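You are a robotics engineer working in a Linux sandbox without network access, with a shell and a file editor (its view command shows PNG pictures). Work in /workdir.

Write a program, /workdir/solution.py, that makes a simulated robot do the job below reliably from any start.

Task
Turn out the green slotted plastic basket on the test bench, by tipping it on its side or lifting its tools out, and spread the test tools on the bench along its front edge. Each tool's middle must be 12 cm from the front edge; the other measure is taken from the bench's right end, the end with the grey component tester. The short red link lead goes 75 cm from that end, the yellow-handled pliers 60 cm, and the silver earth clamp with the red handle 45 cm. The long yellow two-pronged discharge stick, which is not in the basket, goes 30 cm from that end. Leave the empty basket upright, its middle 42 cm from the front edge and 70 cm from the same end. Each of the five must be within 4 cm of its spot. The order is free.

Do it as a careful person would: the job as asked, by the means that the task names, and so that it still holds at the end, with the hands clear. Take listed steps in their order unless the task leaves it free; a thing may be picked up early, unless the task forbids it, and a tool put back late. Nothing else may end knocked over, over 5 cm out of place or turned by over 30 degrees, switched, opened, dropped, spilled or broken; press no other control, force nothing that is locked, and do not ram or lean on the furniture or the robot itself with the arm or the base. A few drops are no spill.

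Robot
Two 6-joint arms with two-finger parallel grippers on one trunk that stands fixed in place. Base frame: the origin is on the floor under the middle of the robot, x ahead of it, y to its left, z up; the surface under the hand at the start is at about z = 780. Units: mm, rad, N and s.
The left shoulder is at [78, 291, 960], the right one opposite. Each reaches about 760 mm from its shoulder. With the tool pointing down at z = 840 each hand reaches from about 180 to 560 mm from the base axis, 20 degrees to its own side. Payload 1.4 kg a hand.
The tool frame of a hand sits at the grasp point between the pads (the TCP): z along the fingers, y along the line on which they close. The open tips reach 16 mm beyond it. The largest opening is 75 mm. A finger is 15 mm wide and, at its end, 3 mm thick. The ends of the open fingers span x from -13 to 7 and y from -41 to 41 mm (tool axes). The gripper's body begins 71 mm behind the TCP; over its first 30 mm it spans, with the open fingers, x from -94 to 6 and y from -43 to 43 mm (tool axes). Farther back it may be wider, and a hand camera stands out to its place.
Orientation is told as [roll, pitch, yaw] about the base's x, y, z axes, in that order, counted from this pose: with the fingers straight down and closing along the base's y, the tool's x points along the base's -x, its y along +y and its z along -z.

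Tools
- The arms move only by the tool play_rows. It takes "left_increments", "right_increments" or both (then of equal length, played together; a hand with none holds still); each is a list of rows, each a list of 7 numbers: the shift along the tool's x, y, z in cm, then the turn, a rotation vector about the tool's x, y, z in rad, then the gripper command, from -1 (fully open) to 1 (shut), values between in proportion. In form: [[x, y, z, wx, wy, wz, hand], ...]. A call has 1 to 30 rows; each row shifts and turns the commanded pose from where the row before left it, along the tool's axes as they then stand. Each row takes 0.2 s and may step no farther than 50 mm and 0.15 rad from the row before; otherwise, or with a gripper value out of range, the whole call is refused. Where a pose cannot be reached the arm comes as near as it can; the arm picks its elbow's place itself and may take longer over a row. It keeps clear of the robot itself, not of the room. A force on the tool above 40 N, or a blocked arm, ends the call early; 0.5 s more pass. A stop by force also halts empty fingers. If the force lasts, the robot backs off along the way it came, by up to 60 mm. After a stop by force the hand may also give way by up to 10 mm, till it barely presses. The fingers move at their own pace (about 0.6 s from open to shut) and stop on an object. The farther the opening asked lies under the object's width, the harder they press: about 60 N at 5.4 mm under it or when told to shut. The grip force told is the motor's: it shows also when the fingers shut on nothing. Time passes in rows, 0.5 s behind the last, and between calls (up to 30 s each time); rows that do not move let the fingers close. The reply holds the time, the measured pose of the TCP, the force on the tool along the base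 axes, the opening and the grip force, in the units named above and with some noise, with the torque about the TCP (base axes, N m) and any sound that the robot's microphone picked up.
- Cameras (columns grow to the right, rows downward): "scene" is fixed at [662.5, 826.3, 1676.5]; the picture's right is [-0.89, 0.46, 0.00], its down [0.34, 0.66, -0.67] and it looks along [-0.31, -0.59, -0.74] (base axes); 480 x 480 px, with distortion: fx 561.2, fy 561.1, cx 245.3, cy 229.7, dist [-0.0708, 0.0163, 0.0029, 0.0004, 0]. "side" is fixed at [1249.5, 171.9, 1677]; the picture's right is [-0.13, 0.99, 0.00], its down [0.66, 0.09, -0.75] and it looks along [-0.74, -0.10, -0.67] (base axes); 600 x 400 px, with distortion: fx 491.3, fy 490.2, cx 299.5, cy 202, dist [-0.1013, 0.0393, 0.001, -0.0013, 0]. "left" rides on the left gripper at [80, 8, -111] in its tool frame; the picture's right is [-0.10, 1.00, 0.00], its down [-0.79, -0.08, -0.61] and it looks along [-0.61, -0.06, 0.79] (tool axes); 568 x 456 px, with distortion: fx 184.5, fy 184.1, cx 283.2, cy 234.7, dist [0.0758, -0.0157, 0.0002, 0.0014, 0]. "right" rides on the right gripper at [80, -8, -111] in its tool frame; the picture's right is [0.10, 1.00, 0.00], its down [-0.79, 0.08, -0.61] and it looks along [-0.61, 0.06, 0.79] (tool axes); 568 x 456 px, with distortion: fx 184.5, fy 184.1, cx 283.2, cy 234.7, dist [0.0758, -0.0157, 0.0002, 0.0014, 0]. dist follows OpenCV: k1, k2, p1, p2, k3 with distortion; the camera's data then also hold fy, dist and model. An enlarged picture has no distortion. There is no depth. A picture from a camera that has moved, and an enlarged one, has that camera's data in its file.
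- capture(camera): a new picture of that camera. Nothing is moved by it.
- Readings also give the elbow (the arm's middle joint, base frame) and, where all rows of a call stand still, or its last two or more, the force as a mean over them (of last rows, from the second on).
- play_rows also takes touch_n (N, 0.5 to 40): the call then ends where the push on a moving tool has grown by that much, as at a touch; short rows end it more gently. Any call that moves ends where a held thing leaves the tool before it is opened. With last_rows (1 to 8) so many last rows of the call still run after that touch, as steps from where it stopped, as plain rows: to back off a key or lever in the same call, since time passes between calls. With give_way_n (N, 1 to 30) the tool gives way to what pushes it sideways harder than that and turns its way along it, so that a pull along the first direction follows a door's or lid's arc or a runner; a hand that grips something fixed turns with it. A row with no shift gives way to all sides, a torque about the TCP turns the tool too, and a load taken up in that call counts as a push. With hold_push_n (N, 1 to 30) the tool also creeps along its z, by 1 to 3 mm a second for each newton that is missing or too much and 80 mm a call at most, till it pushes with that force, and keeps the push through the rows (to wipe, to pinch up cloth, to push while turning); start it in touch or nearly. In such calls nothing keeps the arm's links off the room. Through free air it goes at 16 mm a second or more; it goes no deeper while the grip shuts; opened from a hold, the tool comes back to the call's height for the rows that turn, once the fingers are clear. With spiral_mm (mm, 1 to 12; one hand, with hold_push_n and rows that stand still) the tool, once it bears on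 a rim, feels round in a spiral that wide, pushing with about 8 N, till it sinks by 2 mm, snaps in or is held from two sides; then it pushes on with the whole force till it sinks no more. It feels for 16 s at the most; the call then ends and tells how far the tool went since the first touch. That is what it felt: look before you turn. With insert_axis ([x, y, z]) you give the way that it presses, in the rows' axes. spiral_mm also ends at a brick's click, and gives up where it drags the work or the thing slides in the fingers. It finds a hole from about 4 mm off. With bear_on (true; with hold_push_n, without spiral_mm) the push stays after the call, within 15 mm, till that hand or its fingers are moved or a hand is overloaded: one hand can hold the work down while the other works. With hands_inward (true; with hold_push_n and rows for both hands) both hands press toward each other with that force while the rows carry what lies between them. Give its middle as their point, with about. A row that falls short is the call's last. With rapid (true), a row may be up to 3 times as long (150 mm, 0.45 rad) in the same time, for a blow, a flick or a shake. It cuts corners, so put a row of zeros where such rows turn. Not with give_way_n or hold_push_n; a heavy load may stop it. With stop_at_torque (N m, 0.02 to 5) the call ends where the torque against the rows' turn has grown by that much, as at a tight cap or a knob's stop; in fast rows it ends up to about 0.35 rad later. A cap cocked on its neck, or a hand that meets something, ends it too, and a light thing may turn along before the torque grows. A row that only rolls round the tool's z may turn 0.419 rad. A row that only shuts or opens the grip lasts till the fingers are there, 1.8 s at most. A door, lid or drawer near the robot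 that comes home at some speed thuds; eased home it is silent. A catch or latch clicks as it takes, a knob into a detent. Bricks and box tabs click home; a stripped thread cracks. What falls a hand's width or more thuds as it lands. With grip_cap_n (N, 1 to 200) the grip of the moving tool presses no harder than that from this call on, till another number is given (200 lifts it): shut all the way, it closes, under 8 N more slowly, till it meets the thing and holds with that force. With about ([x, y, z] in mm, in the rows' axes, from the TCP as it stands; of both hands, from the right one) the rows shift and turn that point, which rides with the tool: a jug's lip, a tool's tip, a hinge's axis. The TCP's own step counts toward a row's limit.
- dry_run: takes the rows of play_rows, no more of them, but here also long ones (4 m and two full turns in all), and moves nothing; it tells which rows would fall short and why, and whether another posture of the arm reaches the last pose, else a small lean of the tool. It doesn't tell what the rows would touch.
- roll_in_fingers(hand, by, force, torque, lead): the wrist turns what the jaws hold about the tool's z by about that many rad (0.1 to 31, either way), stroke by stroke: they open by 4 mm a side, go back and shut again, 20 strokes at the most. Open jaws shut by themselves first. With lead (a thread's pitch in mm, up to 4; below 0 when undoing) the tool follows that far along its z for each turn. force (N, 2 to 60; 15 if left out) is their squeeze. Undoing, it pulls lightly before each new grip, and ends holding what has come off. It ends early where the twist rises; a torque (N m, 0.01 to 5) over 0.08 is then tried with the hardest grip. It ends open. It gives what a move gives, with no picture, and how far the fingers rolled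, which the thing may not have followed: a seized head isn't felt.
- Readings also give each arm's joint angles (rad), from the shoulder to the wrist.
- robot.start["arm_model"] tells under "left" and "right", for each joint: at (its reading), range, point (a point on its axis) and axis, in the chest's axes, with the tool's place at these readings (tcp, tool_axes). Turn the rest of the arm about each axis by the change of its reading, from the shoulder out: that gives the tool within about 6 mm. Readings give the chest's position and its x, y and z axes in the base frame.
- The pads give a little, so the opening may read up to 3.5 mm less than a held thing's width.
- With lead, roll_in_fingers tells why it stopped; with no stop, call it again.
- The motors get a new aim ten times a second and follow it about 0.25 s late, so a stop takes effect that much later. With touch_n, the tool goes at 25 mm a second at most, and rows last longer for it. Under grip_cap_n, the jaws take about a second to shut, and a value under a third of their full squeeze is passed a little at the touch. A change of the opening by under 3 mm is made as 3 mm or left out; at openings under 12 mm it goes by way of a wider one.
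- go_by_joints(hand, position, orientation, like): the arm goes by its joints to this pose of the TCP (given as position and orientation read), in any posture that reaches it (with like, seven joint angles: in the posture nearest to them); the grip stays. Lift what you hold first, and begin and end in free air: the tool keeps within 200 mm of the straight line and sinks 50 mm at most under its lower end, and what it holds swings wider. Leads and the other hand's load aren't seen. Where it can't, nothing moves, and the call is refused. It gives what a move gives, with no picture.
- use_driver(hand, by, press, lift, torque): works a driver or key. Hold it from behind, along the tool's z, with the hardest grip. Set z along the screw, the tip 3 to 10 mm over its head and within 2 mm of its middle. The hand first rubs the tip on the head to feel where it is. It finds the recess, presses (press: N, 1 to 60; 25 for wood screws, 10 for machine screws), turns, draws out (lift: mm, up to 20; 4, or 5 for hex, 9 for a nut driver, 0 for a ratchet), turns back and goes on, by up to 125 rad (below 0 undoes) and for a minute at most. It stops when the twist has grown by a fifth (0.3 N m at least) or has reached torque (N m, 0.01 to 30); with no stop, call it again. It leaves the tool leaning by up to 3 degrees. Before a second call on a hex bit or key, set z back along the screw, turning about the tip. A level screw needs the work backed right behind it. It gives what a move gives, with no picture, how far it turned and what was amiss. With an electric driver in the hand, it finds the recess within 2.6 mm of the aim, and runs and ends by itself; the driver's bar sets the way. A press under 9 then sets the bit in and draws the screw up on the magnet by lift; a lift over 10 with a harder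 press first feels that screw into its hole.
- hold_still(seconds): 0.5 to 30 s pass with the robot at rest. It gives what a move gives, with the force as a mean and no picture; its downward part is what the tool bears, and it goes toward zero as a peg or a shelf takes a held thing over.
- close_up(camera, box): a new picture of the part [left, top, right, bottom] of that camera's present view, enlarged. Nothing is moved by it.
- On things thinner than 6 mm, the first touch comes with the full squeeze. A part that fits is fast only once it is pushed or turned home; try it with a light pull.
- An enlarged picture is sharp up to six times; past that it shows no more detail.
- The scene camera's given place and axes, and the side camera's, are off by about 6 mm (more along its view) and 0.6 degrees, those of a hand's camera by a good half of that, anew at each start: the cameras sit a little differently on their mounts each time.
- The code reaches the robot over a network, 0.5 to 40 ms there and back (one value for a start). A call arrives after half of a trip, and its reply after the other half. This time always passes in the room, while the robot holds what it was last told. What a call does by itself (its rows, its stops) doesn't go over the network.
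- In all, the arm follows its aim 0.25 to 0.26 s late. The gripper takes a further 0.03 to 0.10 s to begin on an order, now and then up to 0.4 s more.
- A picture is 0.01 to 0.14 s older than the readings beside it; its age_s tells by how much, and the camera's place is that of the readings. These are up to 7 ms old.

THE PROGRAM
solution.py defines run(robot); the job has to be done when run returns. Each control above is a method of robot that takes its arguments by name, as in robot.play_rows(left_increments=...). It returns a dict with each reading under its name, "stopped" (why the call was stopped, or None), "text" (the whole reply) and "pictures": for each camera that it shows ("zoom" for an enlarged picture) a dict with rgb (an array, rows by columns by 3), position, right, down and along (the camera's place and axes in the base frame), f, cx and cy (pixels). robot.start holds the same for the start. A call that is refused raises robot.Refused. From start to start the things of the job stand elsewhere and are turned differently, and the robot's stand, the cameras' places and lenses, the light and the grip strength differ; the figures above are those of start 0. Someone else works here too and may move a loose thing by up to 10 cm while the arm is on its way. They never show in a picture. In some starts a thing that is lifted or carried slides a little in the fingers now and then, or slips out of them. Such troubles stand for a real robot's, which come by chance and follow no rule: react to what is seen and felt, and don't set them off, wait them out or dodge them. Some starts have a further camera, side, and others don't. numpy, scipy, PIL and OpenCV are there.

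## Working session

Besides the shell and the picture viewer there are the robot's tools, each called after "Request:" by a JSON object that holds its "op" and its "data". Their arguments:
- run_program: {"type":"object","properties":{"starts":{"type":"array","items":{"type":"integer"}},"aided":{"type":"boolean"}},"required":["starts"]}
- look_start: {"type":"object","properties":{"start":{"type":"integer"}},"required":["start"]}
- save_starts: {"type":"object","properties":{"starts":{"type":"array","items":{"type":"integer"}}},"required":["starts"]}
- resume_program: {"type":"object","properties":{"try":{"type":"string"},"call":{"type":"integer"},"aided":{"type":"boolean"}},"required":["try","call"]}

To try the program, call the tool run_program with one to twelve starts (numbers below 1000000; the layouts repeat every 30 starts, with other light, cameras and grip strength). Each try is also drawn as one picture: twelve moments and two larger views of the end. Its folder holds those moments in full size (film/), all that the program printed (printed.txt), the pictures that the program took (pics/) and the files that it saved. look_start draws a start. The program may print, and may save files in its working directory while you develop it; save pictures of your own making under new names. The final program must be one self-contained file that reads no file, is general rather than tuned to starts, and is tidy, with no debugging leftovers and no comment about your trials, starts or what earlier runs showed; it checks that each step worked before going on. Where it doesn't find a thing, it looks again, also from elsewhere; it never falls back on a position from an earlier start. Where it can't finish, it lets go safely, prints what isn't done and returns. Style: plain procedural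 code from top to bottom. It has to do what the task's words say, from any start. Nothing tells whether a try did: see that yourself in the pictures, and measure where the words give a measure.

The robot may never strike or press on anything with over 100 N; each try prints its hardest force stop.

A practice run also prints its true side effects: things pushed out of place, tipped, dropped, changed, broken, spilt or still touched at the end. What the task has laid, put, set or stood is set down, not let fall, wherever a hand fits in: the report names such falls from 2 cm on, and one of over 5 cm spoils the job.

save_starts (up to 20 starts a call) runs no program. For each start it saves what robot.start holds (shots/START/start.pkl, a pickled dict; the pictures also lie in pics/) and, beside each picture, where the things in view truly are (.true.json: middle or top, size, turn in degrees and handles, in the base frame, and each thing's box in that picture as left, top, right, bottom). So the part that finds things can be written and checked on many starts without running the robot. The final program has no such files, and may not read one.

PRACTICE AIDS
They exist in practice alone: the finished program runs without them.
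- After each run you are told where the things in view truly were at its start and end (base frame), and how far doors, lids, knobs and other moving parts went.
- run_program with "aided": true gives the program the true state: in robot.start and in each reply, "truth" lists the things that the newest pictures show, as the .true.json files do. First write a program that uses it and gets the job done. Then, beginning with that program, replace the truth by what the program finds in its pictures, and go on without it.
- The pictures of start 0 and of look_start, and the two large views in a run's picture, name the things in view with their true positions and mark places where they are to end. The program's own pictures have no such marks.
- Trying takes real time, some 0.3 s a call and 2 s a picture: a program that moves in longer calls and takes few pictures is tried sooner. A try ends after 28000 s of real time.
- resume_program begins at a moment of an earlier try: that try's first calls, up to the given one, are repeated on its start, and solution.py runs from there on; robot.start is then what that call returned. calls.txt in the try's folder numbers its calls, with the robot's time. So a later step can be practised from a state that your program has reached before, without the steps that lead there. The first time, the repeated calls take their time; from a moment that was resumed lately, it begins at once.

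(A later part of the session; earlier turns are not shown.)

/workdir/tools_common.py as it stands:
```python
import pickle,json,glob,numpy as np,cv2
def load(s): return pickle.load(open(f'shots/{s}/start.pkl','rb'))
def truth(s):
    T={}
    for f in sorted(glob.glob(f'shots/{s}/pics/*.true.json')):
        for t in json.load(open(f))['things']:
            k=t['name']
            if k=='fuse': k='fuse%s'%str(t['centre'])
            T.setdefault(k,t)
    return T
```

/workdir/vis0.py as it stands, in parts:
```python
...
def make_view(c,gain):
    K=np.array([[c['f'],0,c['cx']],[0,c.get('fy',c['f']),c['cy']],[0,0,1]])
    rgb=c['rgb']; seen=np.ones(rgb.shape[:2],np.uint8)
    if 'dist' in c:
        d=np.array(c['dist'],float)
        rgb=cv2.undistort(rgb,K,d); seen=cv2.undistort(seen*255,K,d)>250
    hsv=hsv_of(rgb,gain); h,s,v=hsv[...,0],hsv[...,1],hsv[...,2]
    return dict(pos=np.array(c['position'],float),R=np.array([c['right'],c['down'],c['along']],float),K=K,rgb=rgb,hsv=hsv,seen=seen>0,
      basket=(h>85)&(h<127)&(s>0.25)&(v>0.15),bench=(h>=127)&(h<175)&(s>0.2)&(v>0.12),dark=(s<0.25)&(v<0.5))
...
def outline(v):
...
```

View /workdir/v/b.png

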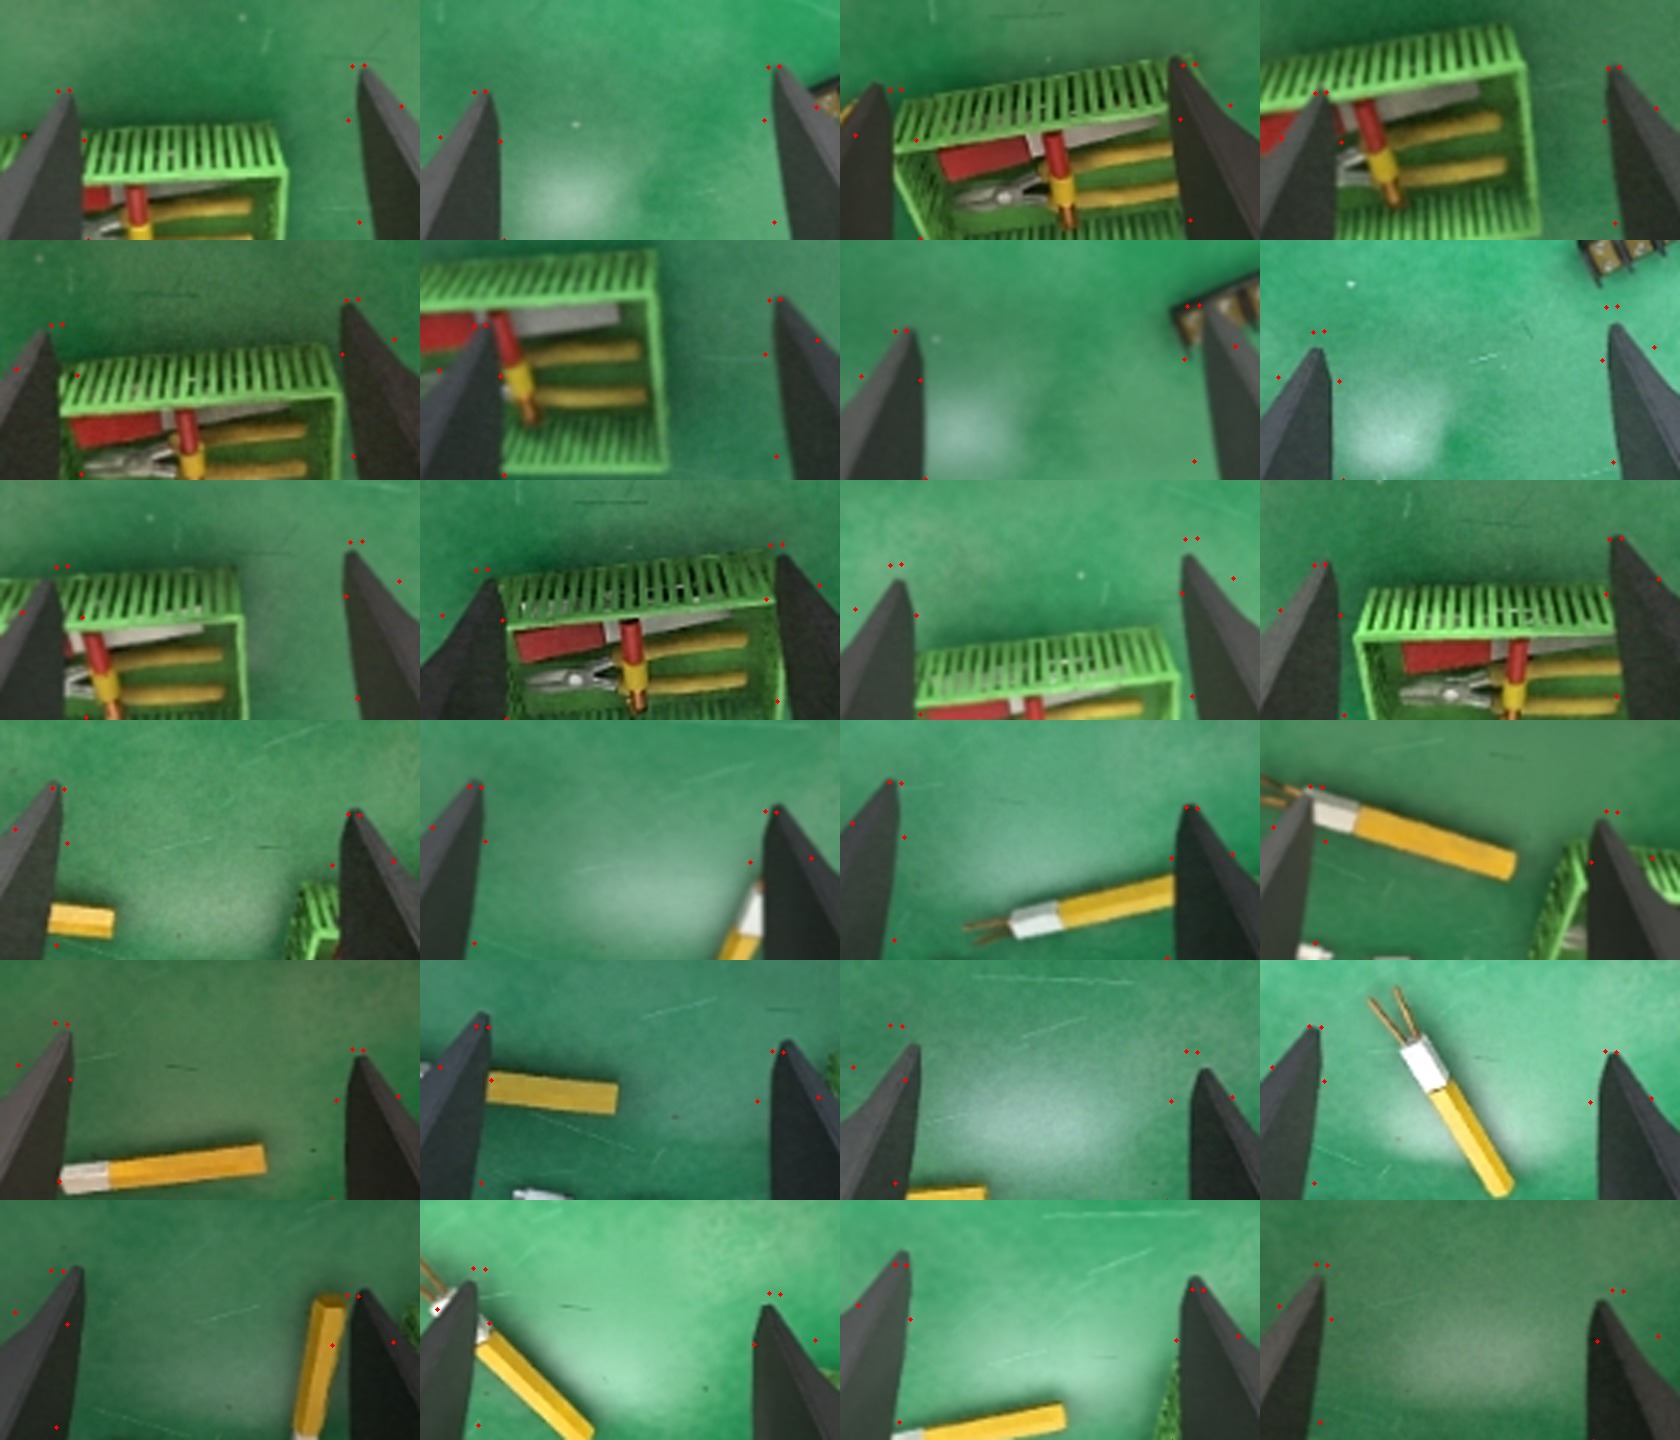

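```bash
cd /workdir; mkdir -p src; cat > src/a_head.py <<'E'
"""Lift the test tools out of the green basket, lay them along the bench's front edge, and move the basket back.

Lengths are in mm, angles in rad. A pose is [x, y, z, yaw, pitch, roll] in the base frame. A hand's own axes are
x toward the fingers' broad back, y along the closing line and z up from the grasp point toward the wrist.
"""
import itertools

import cv2
import numpy as np
from scipy.optimize import least_squares
from scipy.spatial import cKDTree
from scipy.spatial.transform import Rotation

BENCH_Z = 780.0
RIM_Z = BENCH_Z + 60
STICK, LEAD, CLAMP, PLIERS, BASKET = "discharge stick", "link lead", "earth clamp", "pliers", "basket"
TOOLS = [STICK, LEAD, CLAMP, PLIERS]

# Where each middle belongs: from the front edge, from the right end.
SPOTS = {STICK: (120, 300), LEAD: (120, 750), CLAMP: (120, 450), PLIERS: (120, 600), BASKET: (420, 700)}

# Each tool as coloured bars about its middle: colour, one end, other end, half width, half height.
# The first bar is the one by which it is searched.
BARS = {
    STICK: [("yellow", (-100, 0, 0), (32, 0, 0), 13.5, 12), ("steel", (33, 0, 0), (65, 0, 0), 10, 10),
            ("copper", (67, 5, 0), (99, 12, 0), 2, 2), ("copper", (67, -5, 0), (99, -12, 0), 2, 2)],
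    LEAD: [("red", (-61, 0, 0), (-17, 0, 0), 7.8, 7.8), ("yellow", (-17, 0, 0), (14, 0, 0), 9.7, 9.7),
           ("copper", (18, 0, 0), (41, 0, 0), 6.5, 6.5), ("copper", (42, 0, -4), (61, 0, -4), 7.5, 2)],
    CLAMP: [("red", (14, 0, 19), (75, 0, 30), 13.5, 5), ("steel", (-75, 0, 5), (12, 0, 19), 12, 3),
            ("steel", (-75, 0, -5), (10, 0, -5), 12, 6)],
    PLIERS: [("yellow", (-84, 20, 0), (-25, 20, 0), 7, 8), ("yellow", (-84, -20, 0), (-25, -20, 0), 7, 8),
             ("yellow", (-25, 20, 0), (15, 14.5, 0), 7, 8), ("yellow", (-25, -20, 0), (15, -14.5, 0), 7, 8),
             ("steel", (17, 13, 0), (34, 6, 0), 4.5, 4), ("steel", (17, -13, 0), (34, -6, 0), 4.5, 4),
             ("steel", (34, 0, 0), (72, 0, 0), 12, 5.5), ("steel", (72, 0, 0), (86, 0, 0), 8.5, 4)],
}
REST_HEIGHT = {STICK: 12, LEAD: 9.5, CLAMP: 11, PLIERS: 8, BASKET: 0}
COLOUR_WEIGHT = {"red": 1.0, "yellow": 1.0, "copper": 0.6, "steel": 0.3}
COLOURS = list(COLOUR_WEIGHT)
BASKET_CORNERS = np.array([(sx * x, sy * y, z) for x, y, z in ((101.5, 71.5, 60), (101.5, 71.5, 56), (100, 70, 0))
                           for sx in (-1, 1) for sy in (-1, 1)])

# A finger's wedge: height above its tip, thickness there, and how far its back reaches there.
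FINGER = np.array([(0, 3, 10), (20, 7, 31), (40, 13, 53), (52, 18, 72), (62, 23, 105), (100, 23, 105)], float)
TIP = 16.0
TOOL_AXES = np.diag([-1.0, 1.0, -1.0])


# ---------------------------------------------------------------- geometry

def axes(pose):
    """Rotation matrix of a pose, or of each of an array of poses."""
    angles = np.asarray(pose, float)[..., 3:]
    return Rotation.from_euler("ZYX", angles.reshape(-1, 3)).as_matrix().reshape(angles.shape[:-1] + (3, 3))


def to_base(pose, points):
    return np.asarray(points, float) @ axes(pose).swapaxes(-1, -2) + pose[..., None, :3]


def to_local(pose, points):
    return (points - pose[..., None, :3]) @ axes(pose)


def wrap(angle, period=2 * np.pi):
    return (angle + period / 2) % period - period / 2


def at_height(pose, z):
    return np.r_[pose[:2], z, pose[3:]]


def apart(a, b):
    """Distance along the bench between two poses."""
    return np.hypot(a[0] - b[0], a[1] - b[1])


def body_points(name):
    """Points on a thing's surface, about its middle."""
    if name == BASKET:
        ring = [(x, y) for x in np.linspace(-98, 98, 50) for y in (-68, 68)]
        ring += [(x, y) for y in np.linspace(-68, 68, 35) for x in (-98, 98)]
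        return np.array([(x, y, z) for x, y in ring for z in (0, 30, 60)])
    points = []
    for _, a, b, width, height in BARS[name]:
        line = np.linspace(a, b, int(abs(b[0] - a[0]) / 4) + 2)
        points += [line + (0, y * width, z * height) for y, z in ((-1, 0), (1, 0), (0, -1), (-0.7, 1), (0.7, 1))]
    return np.vstack(points)


def in_basket(basket, pose, margin=0):
    if basket is None:
        return False
    x, y, _ = to_local(basket, pose[None, :3])[0]
    return abs(x) < 100 + margin and abs(y) < 70 + margin

E
cat > src/b_vision.py <<'E'

# ---------------------------------------------------------------- pictures

def white_gains(rgb):
    """Channel gains that make the grey parts of a picture neutral."""
    pixels = rgb[::3, ::3].reshape(-1, 3).astype(np.float32) + 1
    gains = np.ones(3, np.float32)
    for limit in (0.3, 0.18, 0.12):
        high, low = (pixels * gains).max(1), (pixels * gains).min(1)
        grey = (high - low < limit * high) & (high > 40) & (high < 235)
        if grey.sum() > 50:
            gains = np.median(pixels[grey, 1:2] / pixels[grey], axis=0)
    return gains


def make_view(picture, gains):
    """A picture freed of distortion and colour cast, with its camera and its colour masks."""
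    lens = np.array([[picture["f"], 0, picture["cx"]], [0, picture.get("fy", picture["f"]), picture["cy"]], [0, 0, 1]])
    rgb = picture["rgb"]
    seen = np.ones(rgb.shape[:2], bool)
    if "dist" in picture:
        dist = np.array(picture["dist"], float)
        rgb = cv2.undistort(rgb, lens, dist)
        seen = cv2.undistort(seen.astype(np.uint8) * 255, lens, dist) > 250
    seen[[0, -1]] = seen[:, [0, -1]] = False
    image = cv2.GaussianBlur(rgb.astype(np.float32) * gains / 255, (0, 0), 0.6)
    hue, sat, val = cv2.split(cv2.cvtColor(image, cv2.COLOR_RGB2HSV))
    return {"position": np.array(picture["position"], float), "lens": lens, "image": image, "seen": seen,
            "axes": np.array([picture["right"], picture["down"], picture["along"]], float),
            "green": (hue > 75) & (hue < 180) & (sat > 0.2) & (val > 0.08),
            "bench": (hue >= 127) & (hue < 175) & (sat > 0.1) & (val > 0.12),
            "basket": (hue > 85) & (hue < 127) & (sat > 0.22) & (val > 0.15),
            "red": ((hue < 13) | (hue > 335)) & (sat > 0.3) & (val > 0.15),
            "copper": (hue > 10) & (hue < 44) & (sat > 0.35) & (val > 0.15),
            "yellow": (hue > 33) & (hue < 72) & (sat > 0.3) & (val > 0.2),
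            "steel": (sat < 0.2) & (val > 0.2),
            "dark": (sat < 0.3) & (val < 0.5)}


def project(view, points):
    rays = (np.asarray(points, float) - view["position"]) @ (view["lens"] @ view["axes"]).T
    return np.clip(rays[..., :2] / np.maximum(rays[..., 2:], 1e-3), -2e4, 2e4)


def pixel_index(view, points):
    """Row and column at which each point shows; points out of view fall on the picture's border."""
    pixels = np.rint(project(view, points)).astype(int)
    rows, columns = view["seen"].shape
    return np.clip(pixels[..., 1], 0, rows - 1), np.clip(pixels[..., 0], 0, columns - 1)


def back_project(view, pixel, z):
    ray = np.linalg.solve(view["lens"] @ view["axes"], np.r_[pixel, 1.0])
    return view["position"] + ray * (z - view["position"][2]) / ray[2]


def level_grid(low, high, step, z):
    x, y = np.meshgrid(np.arange(low[0], high[0], step), np.arange(low[1], high[1], step), indexing="ij")
    return np.stack([x, y, np.full(x.shape, z)], axis=-1)


def square(size):
    return np.ones((size, size), np.uint8)


def silhouette(view, solids):
    """Mask of convex solids, each given by its corner points."""
    mask = np.zeros(view["seen"].shape, np.uint8)
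    for points in solids:
        hull = cv2.convexHull(np.rint(project(view, points) * 8).astype(np.int32))
        cv2.fillConvexPoly(mask, hull, 1, shift=3)
    return mask


def gripper_solids(pose, opening):
    solids = [[(x, y, z) for x in (-12, 105) for y in (-50, 50) for z in (55, 150)]]
    for side, lower, upper in [(s, a, b) for s in (-1, 1) for a, b in zip(FINGER[:-1], FINGER[1:])]:
        solids.append([(x, side * (opening / 2 + y), height - TIP) for height, thickness, back in (lower, upper)
                       for x in (-6, back) for y in (0.5, thickness + 0.5)])
    return [to_base(pose, solid) for solid in solids]


def camera_offset(view, pose, opening):
    """How far a hand's camera sits from its given place (hand axes), judged by where the fingertips show."""
    tips = project(view, to_base(pose, [(-6, -opening / 2, -TIP), (-6, opening / 2, -TIP)]))
    left, top = (tips.min(0) - (24, 10)).astype(int)
    right, bottom = (tips.max(0) + (24, 22)).astype(int)
    fingers = silhouette(view, gripper_solids(pose, opening))
    pattern = (2.0 * fingers - cv2.dilate(fingers, square(9)))[top:bottom, left:right]
    search = 14
    dark = view["dark"][top - search:bottom + search, left - search:right + search]
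    match = cv2.matchTemplate(dark.astype(np.float32), pattern.astype(np.float32), cv2.TM_CCORR)
    shift = np.array(cv2.minMaxLoc(match)[3]) - search
    depth = (to_base(pose, [(-6, 0, -TIP)])[0] - view["position"]) @ view["axes"][2]
    return -(shift * depth / view["lens"][0, 0]) @ view["axes"][:2] @ axes(pose)


def corrected(view, pivot, error):
    """The view of a hand that truly leans by error[:2] about its grasp point and stands error[2] higher."""
    lean = Rotation.from_rotvec([error[0], error[1], 0]).as_matrix()
    position = pivot + lean @ (view["position"] - pivot) + (0, 0, error[2])
    return dict(view, position=position, axes=view["axes"] @ lean.T)


# ---------------------------------------------------------------- finding things

def find_edge(views, across, places, span):
    """The bench's edge that bounds it toward lower x (across = 0) or lower y (1), as (place, slope), or None."""
    along = np.arange(*span, 5.0)

    def fit(place, slope):
        line = np.zeros(np.shape(place) + (len(along), 3)) + BENCH_Z
        line[..., across] = np.asarray(place)[..., None] + slope * (along - along.mean())
        line[..., 1 - across] = along
        total = 0
        for view in views:
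            inside, rim, outside, beyond = (pixel_index(view, line + np.eye(3)[across] * d) for d in (12, 3, -3, -40))
            green = view["bench"].astype(float)
            total = total + (view["seen"][outside] * (green[inside] * (green[rim] - green[outside])
                                                      - 0.3 * green[beyond] - 0.1 * green[outside])).sum(-1)
        return total

    candidates = np.arange(*places, 2.0)
    slopes = np.linspace(-0.15, 0.15, 41)
    scores = np.array([fit(candidates, slope) - 40 * abs(slope) for slope in slopes])
    row, column = np.unravel_index(scores.argmax(), scores.shape)
    if scores.max() < 14:
        return None
    return candidates[column] - slopes[row] * along.mean(), slopes[row]


def basket_outline(view):
    """Pixels on the free outer contour of the largest patch of the basket's light green."""
    mask = (view["basket"] & view["seen"]).astype(np.uint8)
    solid = (cv2.blur(mask.astype(np.float32), (5, 5)) > 0.55).astype(np.uint8)
    count, labels, stats, _ = cv2.connectedComponentsWithStats(cv2.dilate(solid, square(9)))
    if count < 2:
        return np.zeros((0, 2))
    mask &= labels == 1 + stats[1:, cv2.CC_STAT_AREA].argmax()
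    contour = np.vstack(cv2.findContours(mask, cv2.RETR_EXTERNAL, cv2.CHAIN_APPROX_NONE)[0])
    on_hull = cv2.polylines(np.zeros_like(mask), [cv2.convexHull(contour)], True, 1, 3)
    blocked = ~view["seen"] | view["yellow"] | cv2.erode(view["dark"].astype(np.uint8), square(3)).astype(bool)
    blocked = cv2.dilate(blocked.astype(np.uint8), square(5))
    column, row = contour[:, 0].T
    return contour[(on_hull[row, column] > 0) & (blocked[row, column] == 0), 0].astype(float)


def hull_distance(corners, pixels):
    """Signed distance of pixels from the convex hull of corners, positive outside."""
    hull = corners[cv2.convexHull(corners.astype(np.float32), returnPoints=False)[:, 0]]
    edges = np.roll(hull, -1, axis=0) - hull
    normals = edges[:, ::-1] * (1, -1) / np.maximum(np.linalg.norm(edges, axis=1, keepdims=True), 1e-9)
    return (pixels @ normals.T - (hull * normals).sum(1)).max(1)


def find_basket(view, pivot=None, error=(0, 0, 0), doubt=(1e-3, 1e-3, 0.1)):
    """Fit the upright basket's outline. For a hand's view the hand's error is fitted too, within its doubt.

    Returns (pose, error), or None.
    """
    pixels = basket_outline(view)
    if len(pixels) < 50:
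        return None
    pivot = view["position"] if pivot is None else pivot
    pixels = pixels[::len(pixels) // 300 + 1]

    def misfit(values):
        pose = np.array([values[0], values[1], BENCH_Z, values[2], 0, 0])
        corners = project(corrected(view, pivot, values[3:]), to_base(pose, BASKET_CORNERS))
        return np.r_[hull_distance(corners, pixels) + 0.5, np.repeat((values[3:] - error) / doubt / 4, 32)]

    middle = back_project(corrected(view, pivot, error), (pixels.min(0) + pixels.max(0)) / 2, RIM_Z - 15)
    fits = []
    for yaw in np.arange(4) * np.pi / 4:
        values = np.r_[middle[:2], yaw, error]
        for softness in (6, 1):
            result = least_squares(misfit, values, loss="cauchy", f_scale=softness, max_nfev=30,
                                   x_scale=np.r_[1, 1, 0.01, np.array(doubt) / 5])
            values = result.x
        fits.append(result)
    best = min(fits, key=lambda result: result.cost)
    pose = np.array([best.x[0], best.x[1], BENCH_Z, wrap(best.x[2], np.pi), 0, 0])
    fitted = corrected(view, pivot, best.x[3:])
    shape = silhouette(fitted, [to_base(pose, BASKET_CORNERS)]).astype(bool) & view["seen"]
    if np.mean(np.abs(best.fun[:len(pixels)]) < 2) < 0.7 or not shape.any() or view["basket"][shape].mean() < 0.3:
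        return None
    return pose, best.x[3:]


def tool_scorer(view, name):
    """A function that rates poses of a tool, up to 1, by how well its bars match the colours in the view."""
    table = [(COLOURS.index(colour), COLOUR_WEIGHT[colour], width, height, *point)
             for colour, a, b, width, height in BARS[name]
             for point in np.linspace(np.add(a, (1.5, 0, 0)), np.add(b, (-1.5, 0, 0)), int(abs(b[0] - a[0]) / 5) + 2)]
    table = np.array(table)
    colour, weight, half, centres = table[:, 0].astype(int), table[:, 1], table[:, 2:4], table[:, 4:]
    weight = weight * np.minimum(half[:, 0] / 7, 1)
    seen = view["seen"].astype(np.float32)
    match = np.array([cv2.GaussianBlur(view[c] * seen, (0, 0), 0.8) for c in COLOURS])
    against = cv2.GaussianBlur(np.maximum(view["green"], 0.4) * seen, (0, 0), 0.8)
    inside = match - against * (1 - match)
    outside = match * np.array([c != "steel" for c in COLOURS])[:, None, None]

    def score(poses):
        turn = axes(poses)
        middles = to_base(poses, centres)
        rays = middles - view["position"]
        sideways = np.cross(turn[:, None, :, 0], rays)
        sideways /= np.linalg.norm(sideways, axis=-1, keepdims=True) + 1e-9
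        radius = np.linalg.norm((sideways @ turn)[..., 1:] * half, axis=-1, keepdims=True)
        pixel = np.linalg.norm(rays, axis=-1, keepdims=True) / view["lens"][0, 0]
        inner, outer = sideways * np.maximum(radius - pixel - 0.5, 0), sideways * (radius + pixel + 1)
        total = sum(inside[(colour, *pixel_index(view, middles + d))] for d in (-inner, 0, inner)) / 3
        total -= sum(outside[(colour, *pixel_index(view, middles + d))] for d in (-outer, outer)) * 0.4
        return total @ weight / ((0.35 + 0.65 * seen[pixel_index(view, middles)]) @ weight)

    return score


def find_tool(view, name, low, high, near):
    """The best-matching (pose, score) of a tool between two corners of the bench, or None.

    In a view from near by, its height and slope are fitted too; else it is taken to lie on the bench.
    """
    rest = BENCH_Z + REST_HEIGHT[name]
    score = tool_scorer(view, name)
    colour, a, b = BARS[name][0][:3]
    guesses = []
    for rise, roll in itertools.product((2, 24) if near else (0,), (0, -1.57, 1.57) if name == CLAMP else (0,)):
        poses = np.array([(0, 0, rest + rise, yaw, 0, roll) for yaw in np.arange(0, 2 * np.pi, np.pi / 18)])
        anchors = to_base(poses, [np.add(a, b) / 2])[:, 0]
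        grid = level_grid(low, high, 7.0, anchors[0, 2]).reshape(-1, 3)
        grid = grid[(view[colour] & view["seen"])[pixel_index(view, grid)]]
        guesses += [poses + np.c_[point[:2] - anchors[:, :2], np.zeros((len(poses), 4))] for point in grid]
    if not guesses:
        return None

    def merit(poses):
        rise = poses[:, 2] - rest
        sunk = np.maximum(0, np.abs(poses[:, 4]) * 55 - rise - 3)
        return score(poses) - 0.001 * np.abs(rise) - 0.02 * sunk - 0.03 * np.abs(poses[:, 5])

    guesses = np.vstack(guesses)
    rough = np.concatenate([merit(part) for part in np.array_split(guesses, len(guesses) // 2000 + 1)])
    generator = np.random.default_rng(0)
    results = []
    for _ in range(5):
        pose = guesses[rough.argmax()]
        same = (np.linalg.norm(guesses[:, :2] - pose[:2], axis=1) < 20) & (np.abs(wrap(guesses[:, 3] - pose[3])) < 0.5)
        rough[same & (guesses[:, 5] == pose[5])] = -9
        spread = np.diag(np.array([6, 6, 8 * near, 0.08, 0.12 * near, 0]) ** 2)
        for _ in range(14):
            tries = generator.multivariate_normal(pose, spread, 120)
            elite = tries[np.argsort(merit(tries))[-18:]]
            spread = 0.3 * spread + 0.7 * (elite - pose).T @ (elite - pose) / len(elite)
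            pose = np.r_[elite.mean(0)[:5], pose[5]]
        results.append((pose, merit(pose[None])[0]))
    return max(results, key=lambda result: result[1])


def find_clutter(view, things, low, high):
    """Points on whatever else lies on the bench between two corners."""
    grid = level_grid(low, high, 2.0, BENCH_Z + 10)
    index = pixel_index(view, grid)
    top_view = np.clip(view["image"][index] * 255, 0, 255).astype(np.uint8)
    stands_out = cv2.absdiff(top_view, cv2.medianBlur(top_view, 25)).max(axis=2) > 30
    known = silhouette(view, [to_base(pose, body_points(name)) for name, pose in things.items()])
    free = cv2.erode((view["seen"] & (known == 0))[index].astype(np.uint8), square(7))
    found = cv2.morphologyEx(free & stands_out & ~view["green"][index], cv2.MORPH_OPEN, square(3))
    return grid[::2, ::2][found[::2, ::2] > 0] + (0, 0, 10)

E
cat > t4.py <<'E'
from tools_common import *
import time
exec(open('src/a_head.py').read()+open('src/b_vision.py').read())
def hp(d,s):
    o=d[s+'_orientation']; return np.r_[d[s+'_position'],o[::-1]]
offs=[]
for s in range(20):
    d=load(s);T=truth(s)
    st=T['test bench front strip']['top']; fx,ey=st[0]-130,st[1]-560
    b=np.array(T['mesh basket']['centre'][:2]); k=T['discharge stick']
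    for cam in ['scene','side']:
        c=d['pictures'][cam]; v=make_view(c,white_gains(c['rgb']))
        t=time.time()
        f=find_edge([v],0,(50,400),(-400,600)); 
        e=find_edge([v],1,(-800,-200),(f[0],f[0]+400)) if f else None
        t1=time.time()
        B=find_basket(v); t2=time.time()
        S=find_tool(v,STICK,(fx,ey),(850,ey+1150),False); t3=time.time()
        others=[]
        for n in (LEAD,CLAMP,PLIERS):
            r=find_tool(v,n,(fx,ey),(850,ey+1150),False); others.append('%.2f%s'%(r[1],'in' if B and in_basket(B[0],r[0],20) else 'OUT') if r else None)
        goals=np.array([[fx+a,ey+c_,780] for a,c_ in SPOTS.values()]); vis=v['seen'][pixel_index(v,goals)].astype(int)
        print(s,cam[:2],'front',f and (round(f[0]+f[1]*50-fx),round(f[1],3)),'end',e and (round(e[0]+e[1]*(fx+120)-ey),round(e[1],3)),'basket',B and ((B[0][:2]-b).round(0),round(np.degrees(wrap(B[0][3]-np.pi/2,np.pi)),1)),
          'stick',S and ((S[0][:2]-k['centre'][:2]).round(0),round(np.degrees(wrap(S[0][3]-np.radians(k['yaw'])))),round(S[1],2)),others,vis,'%.1f %.1f %.1f'%(t1-t,t2-t1,t3-t2))
    for cam in ['left','right']:
        c=d['pictures'][cam]; v=make_view(c,white_gains(c['rgb']))
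        offs.append(camera_offset(v,hp(d,cam),75))
print(np.round(offs,1).tolist(),np.mean(offs[::2],0),np.mean(offs[1::2],0),np.std(offs,0))
E
python3 t4.py 2>&1 | sed 's/np.float64//g; s/array//g'
```

```text
0 sc front (6, (-0.008)) end (3, (-0.015)) basket (([2., 5.]), (-0.3)) stick (([3., 7.]), 0, (0.71)) ['0.66in', '0.66in', '0.43in'] [1 1 1 1 1] 1.7 0.2 1.3
0 si front (-10, (0.0)) end (-12, (0.0)) basket (([-3., -7.]), (0.0)) stick (([-3., -6.]), 0, (0.67)) ['0.60in', '0.64in', '0.43OUT'] [1 1 1 1 1] 1.6 0.3 8.5
1 sc front (12, (-0.008)) end (18, (-0.022)) basket (([6., 2.]), (0.5)) stick (([12.,  6.]), 1, (0.56)) ['0.70in', '0.65in', '0.69in'] [1 1 1 1 1] 1.4 0.4 1.2
1 si front (6, (0.0)) end (1, (-0.008)) basket (([ 4., -0.]), (0.1)) stick (([10.,  1.]), -1, (0.59)) ['0.51in', '0.67in', '0.54in'] [1 1 1 1 1] 1.7 0.3 1.4
2 sc front (-32, (0.0)) end (-19, (0.015)) basket (([-22.,  -7.]), (0.1)) stick (([-24.,  -5.]), 0, (0.62)) ['0.63in', '0.69in', '0.61in'] [1 1 1 1 1] 1.5 0.3 1.3
2 si front (-76, (0.0)) end (4, (-0.008)) basket (([-5.,  2.]), (0.5)) stick (([-12.,  10.]), 0, (0.64)) ['0.52in', '0.44in', '0.55in'] [1 1 1 1 1] 1.7 0.2 1.1
3 sc front (-32, (0.008)) end (-12, (0.0)) basket (([ 11., -15.]), (0.0)) stick (([ 13., -10.]), 0, (0.62)) ['0.59in', '0.62in', '0.52in'] [1 1 1 1 1] 1.6 0.4 1.3
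3 si front (-44, (0.008)) end (4, (0.0)) basket (([7., 0.]), (-0.4)) stick (([6., 3.]), 0, (0.61)) ['0.69in', '0.63in', '0.53in'] [1 1 1 1 1] 1.6 0.3 1.3
4 sc front (-15, (-0.015)) end (-13, (0.015)) basket (([-28., -27.]), (2.6)) stick (([-25., -16.]), 2, (0.62)) ['0.48in', '0.05in', '0.43in'] [1 1 1 1 1] 1.5 0.3 1.4
4 si front (-2, (0.008)) end (-11, (-0.008)) basket (([-2., -4.]), (-0.6)) stick (([-24.,  67.]), 180, (0.71)) ['0.63in', '0.61in', '0.28in'] [1 1 1 1 1] 1.7 0.3 1.3
5 sc front (-59, (0.015)) end (0, (0.0)) basket (([-5.,  1.]), (-0.9)) stick (([-5.,  0.]), 0, (0.59)) ['0.59in', '0.67in', '0.29in'] [1 1 1 1 1] 1.5 0.3 1.3
5 si front (-46, (0.008)) end (9, (-0.03)) basket (([0., 2.]), (-0.8)) stick (([ 3., 10.]), 0, (0.68)) ['0.55in', '0.67in', '0.40in'] [1 1 1 1 1] 1.4 0.3 1.3
6 sc front (-8, (0.0)) end (19, (-0.008)) basket (([-3., 20.]), (-0.2)) stick (([-6., 25.]), 0, (0.69)) ['0.67in', '0.44in', '0.68in'] [1 1 1 1 1] 1.6 0.3 1.3
6 si front (-4, (0.0)) end (-3, (-0.008)) basket (([-5., -2.]), (-0.1)) stick (([-5.,  2.]), 0, (0.61)) ['0.72in', '0.71in', '0.70in'] [1 1 1 1 1] 1.6 0.3 1.5
7 sc front (8, (0.0)) end (-9, (-0.008)) basket (([ 7., -4.]), (0.1)) stick (([ 7., -3.]), 0, (0.62)) ['0.48in', '0.62in', '0.73in'] [1 1 1 1 1] 1.7 0.4 1.2
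7 si front (10, (0.0)) end (0, (-0.022)) basket (([ 6., -4.]), (0.1)) stick (([ 8., -2.]), 0, (0.67)) ['0.69in', '0.72in', '0.71in'] [1 1 1 1 1] 1.6 0.3 1.2
8 sc front (-30, (-0.008)) end (-2, (0.008)) basket (([-23.,  -3.]), (0.4)) stick (([-29.,  -3.]), 1, (0.69)) ['0.57in', '0.67in', '0.10in'] [1 1 1 1 1] 1.5 0.3 1.2
8 si front (-2, (-0.008)) end (8, (0.0)) basket (([-1.,  7.]), (0.5)) stick (([-7.,  8.]), 1, (0.63)) ['0.45in', '0.15in', '0.46in'] [1 1 1 1 1] 1.5 0.3 1.4
9 sc front (-2, (0.0)) end (15, (-0.008)) basket (([-12.,  32.]), (0.5)) stick (([ 0., 10.]), 0, (0.62)) ['0.65in', '0.49OUT', '0.02OUT'] [1 1 1 1 1] 1.5 0.7 1.3
9 si front (2, (-0.008)) end (-9, (-0.008)) basket (([-2., -5.]), (-0.7)) stick (([1., 1.]), 0, (0.65)) ['0.58in', '0.62in', '0.37in'] [1 1 1 1 1] 1.4 0.4 1.1
10 sc front (-10, (-0.008)) end (2, (0.022)) basket (([-11.,  -2.]), (-0.3)) stick (([-10.,   9.]), 0, (0.59)) ['0.66in', '0.47in', '0.26in'] [1 1 1 1 1] 1.6 0.6 1.2
10 si front (-6, (0.0)) end (12, (0.0)) basket (([-7., 12.]), (1.2)) stick (([-9., 20.]), 0, (0.64)) ['0.60in', '0.38OUT', '0.46in'] [1 1 1 1 1] 1.4 0.3 1.3
11 sc front (-15, (0.015)) end (-4, (-0.008)) basket (([-7., -3.]), (-1.4)) stick (([-6., -8.]), -1, (0.62)) ['0.62in', '0.64in', '0.51in'] [1 1 1 1 1] 1.4 0.5 1.4
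11 si front (-4, (-0.008)) end (6, (0.0)) basket (([-5.,  5.]), (1.1)) stick (([-8.,  2.]), 1, (0.7)) ['0.52in', '0.18in', '0.55in'] [1 1 1 1 1] 1.4 0.3 1.3
12 sc front (-24, (-0.008)) end (6, (-0.008)) basket (([-14.,  14.]), (0.9)) stick (([-13.,  14.]), 0, (0.65)) ['0.70in', '0.61OUT', '0.29in'] [1 1 1 1 1] 1.5 0.3 1.2
12 si front (-51, (0.015)) end (-2, (-0.015)) basket (([-7., -0.]), (-0.5)) stick (([-7.,  5.]), -2, (0.7)) ['0.59in', '0.64in', '0.37in'] [1 1 1 1 1] 1.4 0.4 1.2
13 sc front (-66, (-0.008)) end (-6, (0.015)) basket (([-0., -6.]), (0.6)) stick (([ 4., -4.]), 0, (0.63)) ['0.59in', '0.65in', '0.12OUT'] [1 1 1 1 1] 1.5 0.4 1.1
13 si front (-36, (0.0)) end (6, (0.0)) basket (([-3.,  3.]), (0.2)) stick (([-2.,  5.]), -1, (0.64)) ['0.65in', '0.55in', '0.60in'] [1 1 1 1 1] 1.6 0.3 1.1
14 sc front (-28, (-0.008)) end (6, (0.0)) basket (([-15.,  14.]), (0.2)) stick (([-13.,  14.]), 0, (0.66)) ['0.65in', '0.57in', '0.04OUT'] [1 1 1 1 1] 1.4 0.3 1.3
14 si front (0, (-0.008)) end (0, (-0.03)) basket (([ 1., -2.]), (-0.3)) stick (([1., 3.]), 0, (0.68)) ['0.59in', '0.66in', '0.49in'] [1 1 1 1 1] 1.5 0.3 1.3
15 sc front (-8, (0.008)) end (7, (-0.008)) basket (([-4.,  5.]), (-0.5)) stick (([ 62., -16.]), -180, (0.69)) ['0.61in', '0.63in', '0.37OUT'] [1 1 1 1 1] 1.5 0.3 4.9
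15 si front (-20, (-0.008)) end (12, (0.0)) basket (([-13.,  17.]), (0.3)) stick (([-9., 13.]), -1, (0.7)) ['0.65in', '0.43in', '0.61in'] [1 1 1 1 1] 1.6 0.3 1.3
16 sc front (0, (-0.008)) end (-5, (0.008)) basket (([ 0., -8.]), (0.8)) stick (([ -5., -11.]), 0, (0.57)) ['0.63in', '0.40OUT', '0.42in'] [1 1 1 1 1] 1.6 0.3 1.4
16 si front (-2, (0.008)) end (-2, (0.0)) basket (([0., 4.]), (-0.6)) stick (([-2.,  5.]), 1, (0.65)) ['0.49in', '0.53in', '0.35in'] [1 1 1 1 1] 1.6 0.3 1.3
17 sc front (-17, (0.06)) end (6, (-0.008)) basket (([10.,  0.]), (-0.2)) stick (([8., 7.]), -1, (0.65)) ['0.60in', '0.65in', '0.53in'] [1 1 1 1 1] 1.2 0.3 1.2
17 si front (-45, (-0.015)) end (2, (0.0)) basket (([-2.,  1.]), (0.6)) stick (([0., 6.]), 0, (0.58)) ['0.55in', '0.58in', '0.48in'] [1 1 1 1 1] 1.7 0.3 1.2
18 sc front (-8, (0.008)) end (-30, (0.0)) basket (([ -2., -17.]), (-0.0)) stick (([ -3., -18.]), -1, (0.67)) ['0.60in', '0.69in', '0.65in'] [1 1 1 1 1] 1.4 0.2 1.3
18 si front (-12, (0.0)) end (8, (-0.008)) basket (([-5., 10.]), (-0.2)) stick (([-6., 15.]), -1, (0.68)) ['0.65in', '0.50in', '0.63in'] [1 1 1 1 1] 1.6 0.3 1.0
19 sc front (-22, (0.008)) end (-4, (0.0)) basket (([-14.,   0.]), (-0.7)) stick (([-14.,   5.]), -2, (0.66)) ['0.66in', '0.61in', '0.53in'] [1 1 1 1 1] 1.2 0.2 1.5
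19 si front (8, (0.0)) end (8, (0.0)) basket (([7., 6.]), (0.6)) stick (([11., 12.]), 0, (0.64)) ['0.45in', '0.14in', '0.44in'] [1 1 1 1 1] 1.7 0.2 1.5
[[-0.2, -1.6, 0.0], [1.9, 0.2, 1.4], [-0.2, -1.6, 0.0], [2.6, -1.3, 1.9], [1.1, 4.7, 0.5], [-0.7, 0.7, -0.5], [0.0, 0.0, 0.0], [-2.7, 2.1, -1.9], [-0.9, 3.3, -1.0], [-1.7, -1.8, -1.4], [-0.2, -1.6, 0.0], [3.3, -1.3, 2.4], [0.9, -3.3, 1.0], [-4.6, -4.4, -3.9], [-3.8, 0.4, -2.9], [-0.6, -0.1, -0.5], [-1.6, 3.4, -1.4], [-0.2, -4.8, -0.5], [-4.6, -1.9, -3.4], [-4.0, 2.0, -2.9], [-5.0, 0.5, -3.9], [1.9, 0.2, 1.4], [-0.1, -0.8, -0.0], [-4.7, 2.7, -3.4], [-4.4, 0.4, -3.4], [-1.4, 1.4, -1.0], [-3.1, 1.1, -2.4], [1.1, 1.7, 1.0], [-2.3, 2.6, -1.9], [-0.2, 2.4, -0.0], [-3.9, 5.2, -3.4], [-2.3, -1.8, -1.9], [1.1, -1.7, 1.0], [-1.9, 0.6, -1.4], [-0.9, 4.1, -1.0], [1.9, -0.6, 1.5], [-0.6, 0.1, -0.5], [-3.8, 0.4, -2.9], [-2.8, -2.9, -2.0], [-4.2, 4.4, -2.9]] [-1.55920156  0.51005027 -1.23720947] [-1.01354095  0.13778939 -0.7729856 ] [2.24158663 2.3711687  1.72829282]
```

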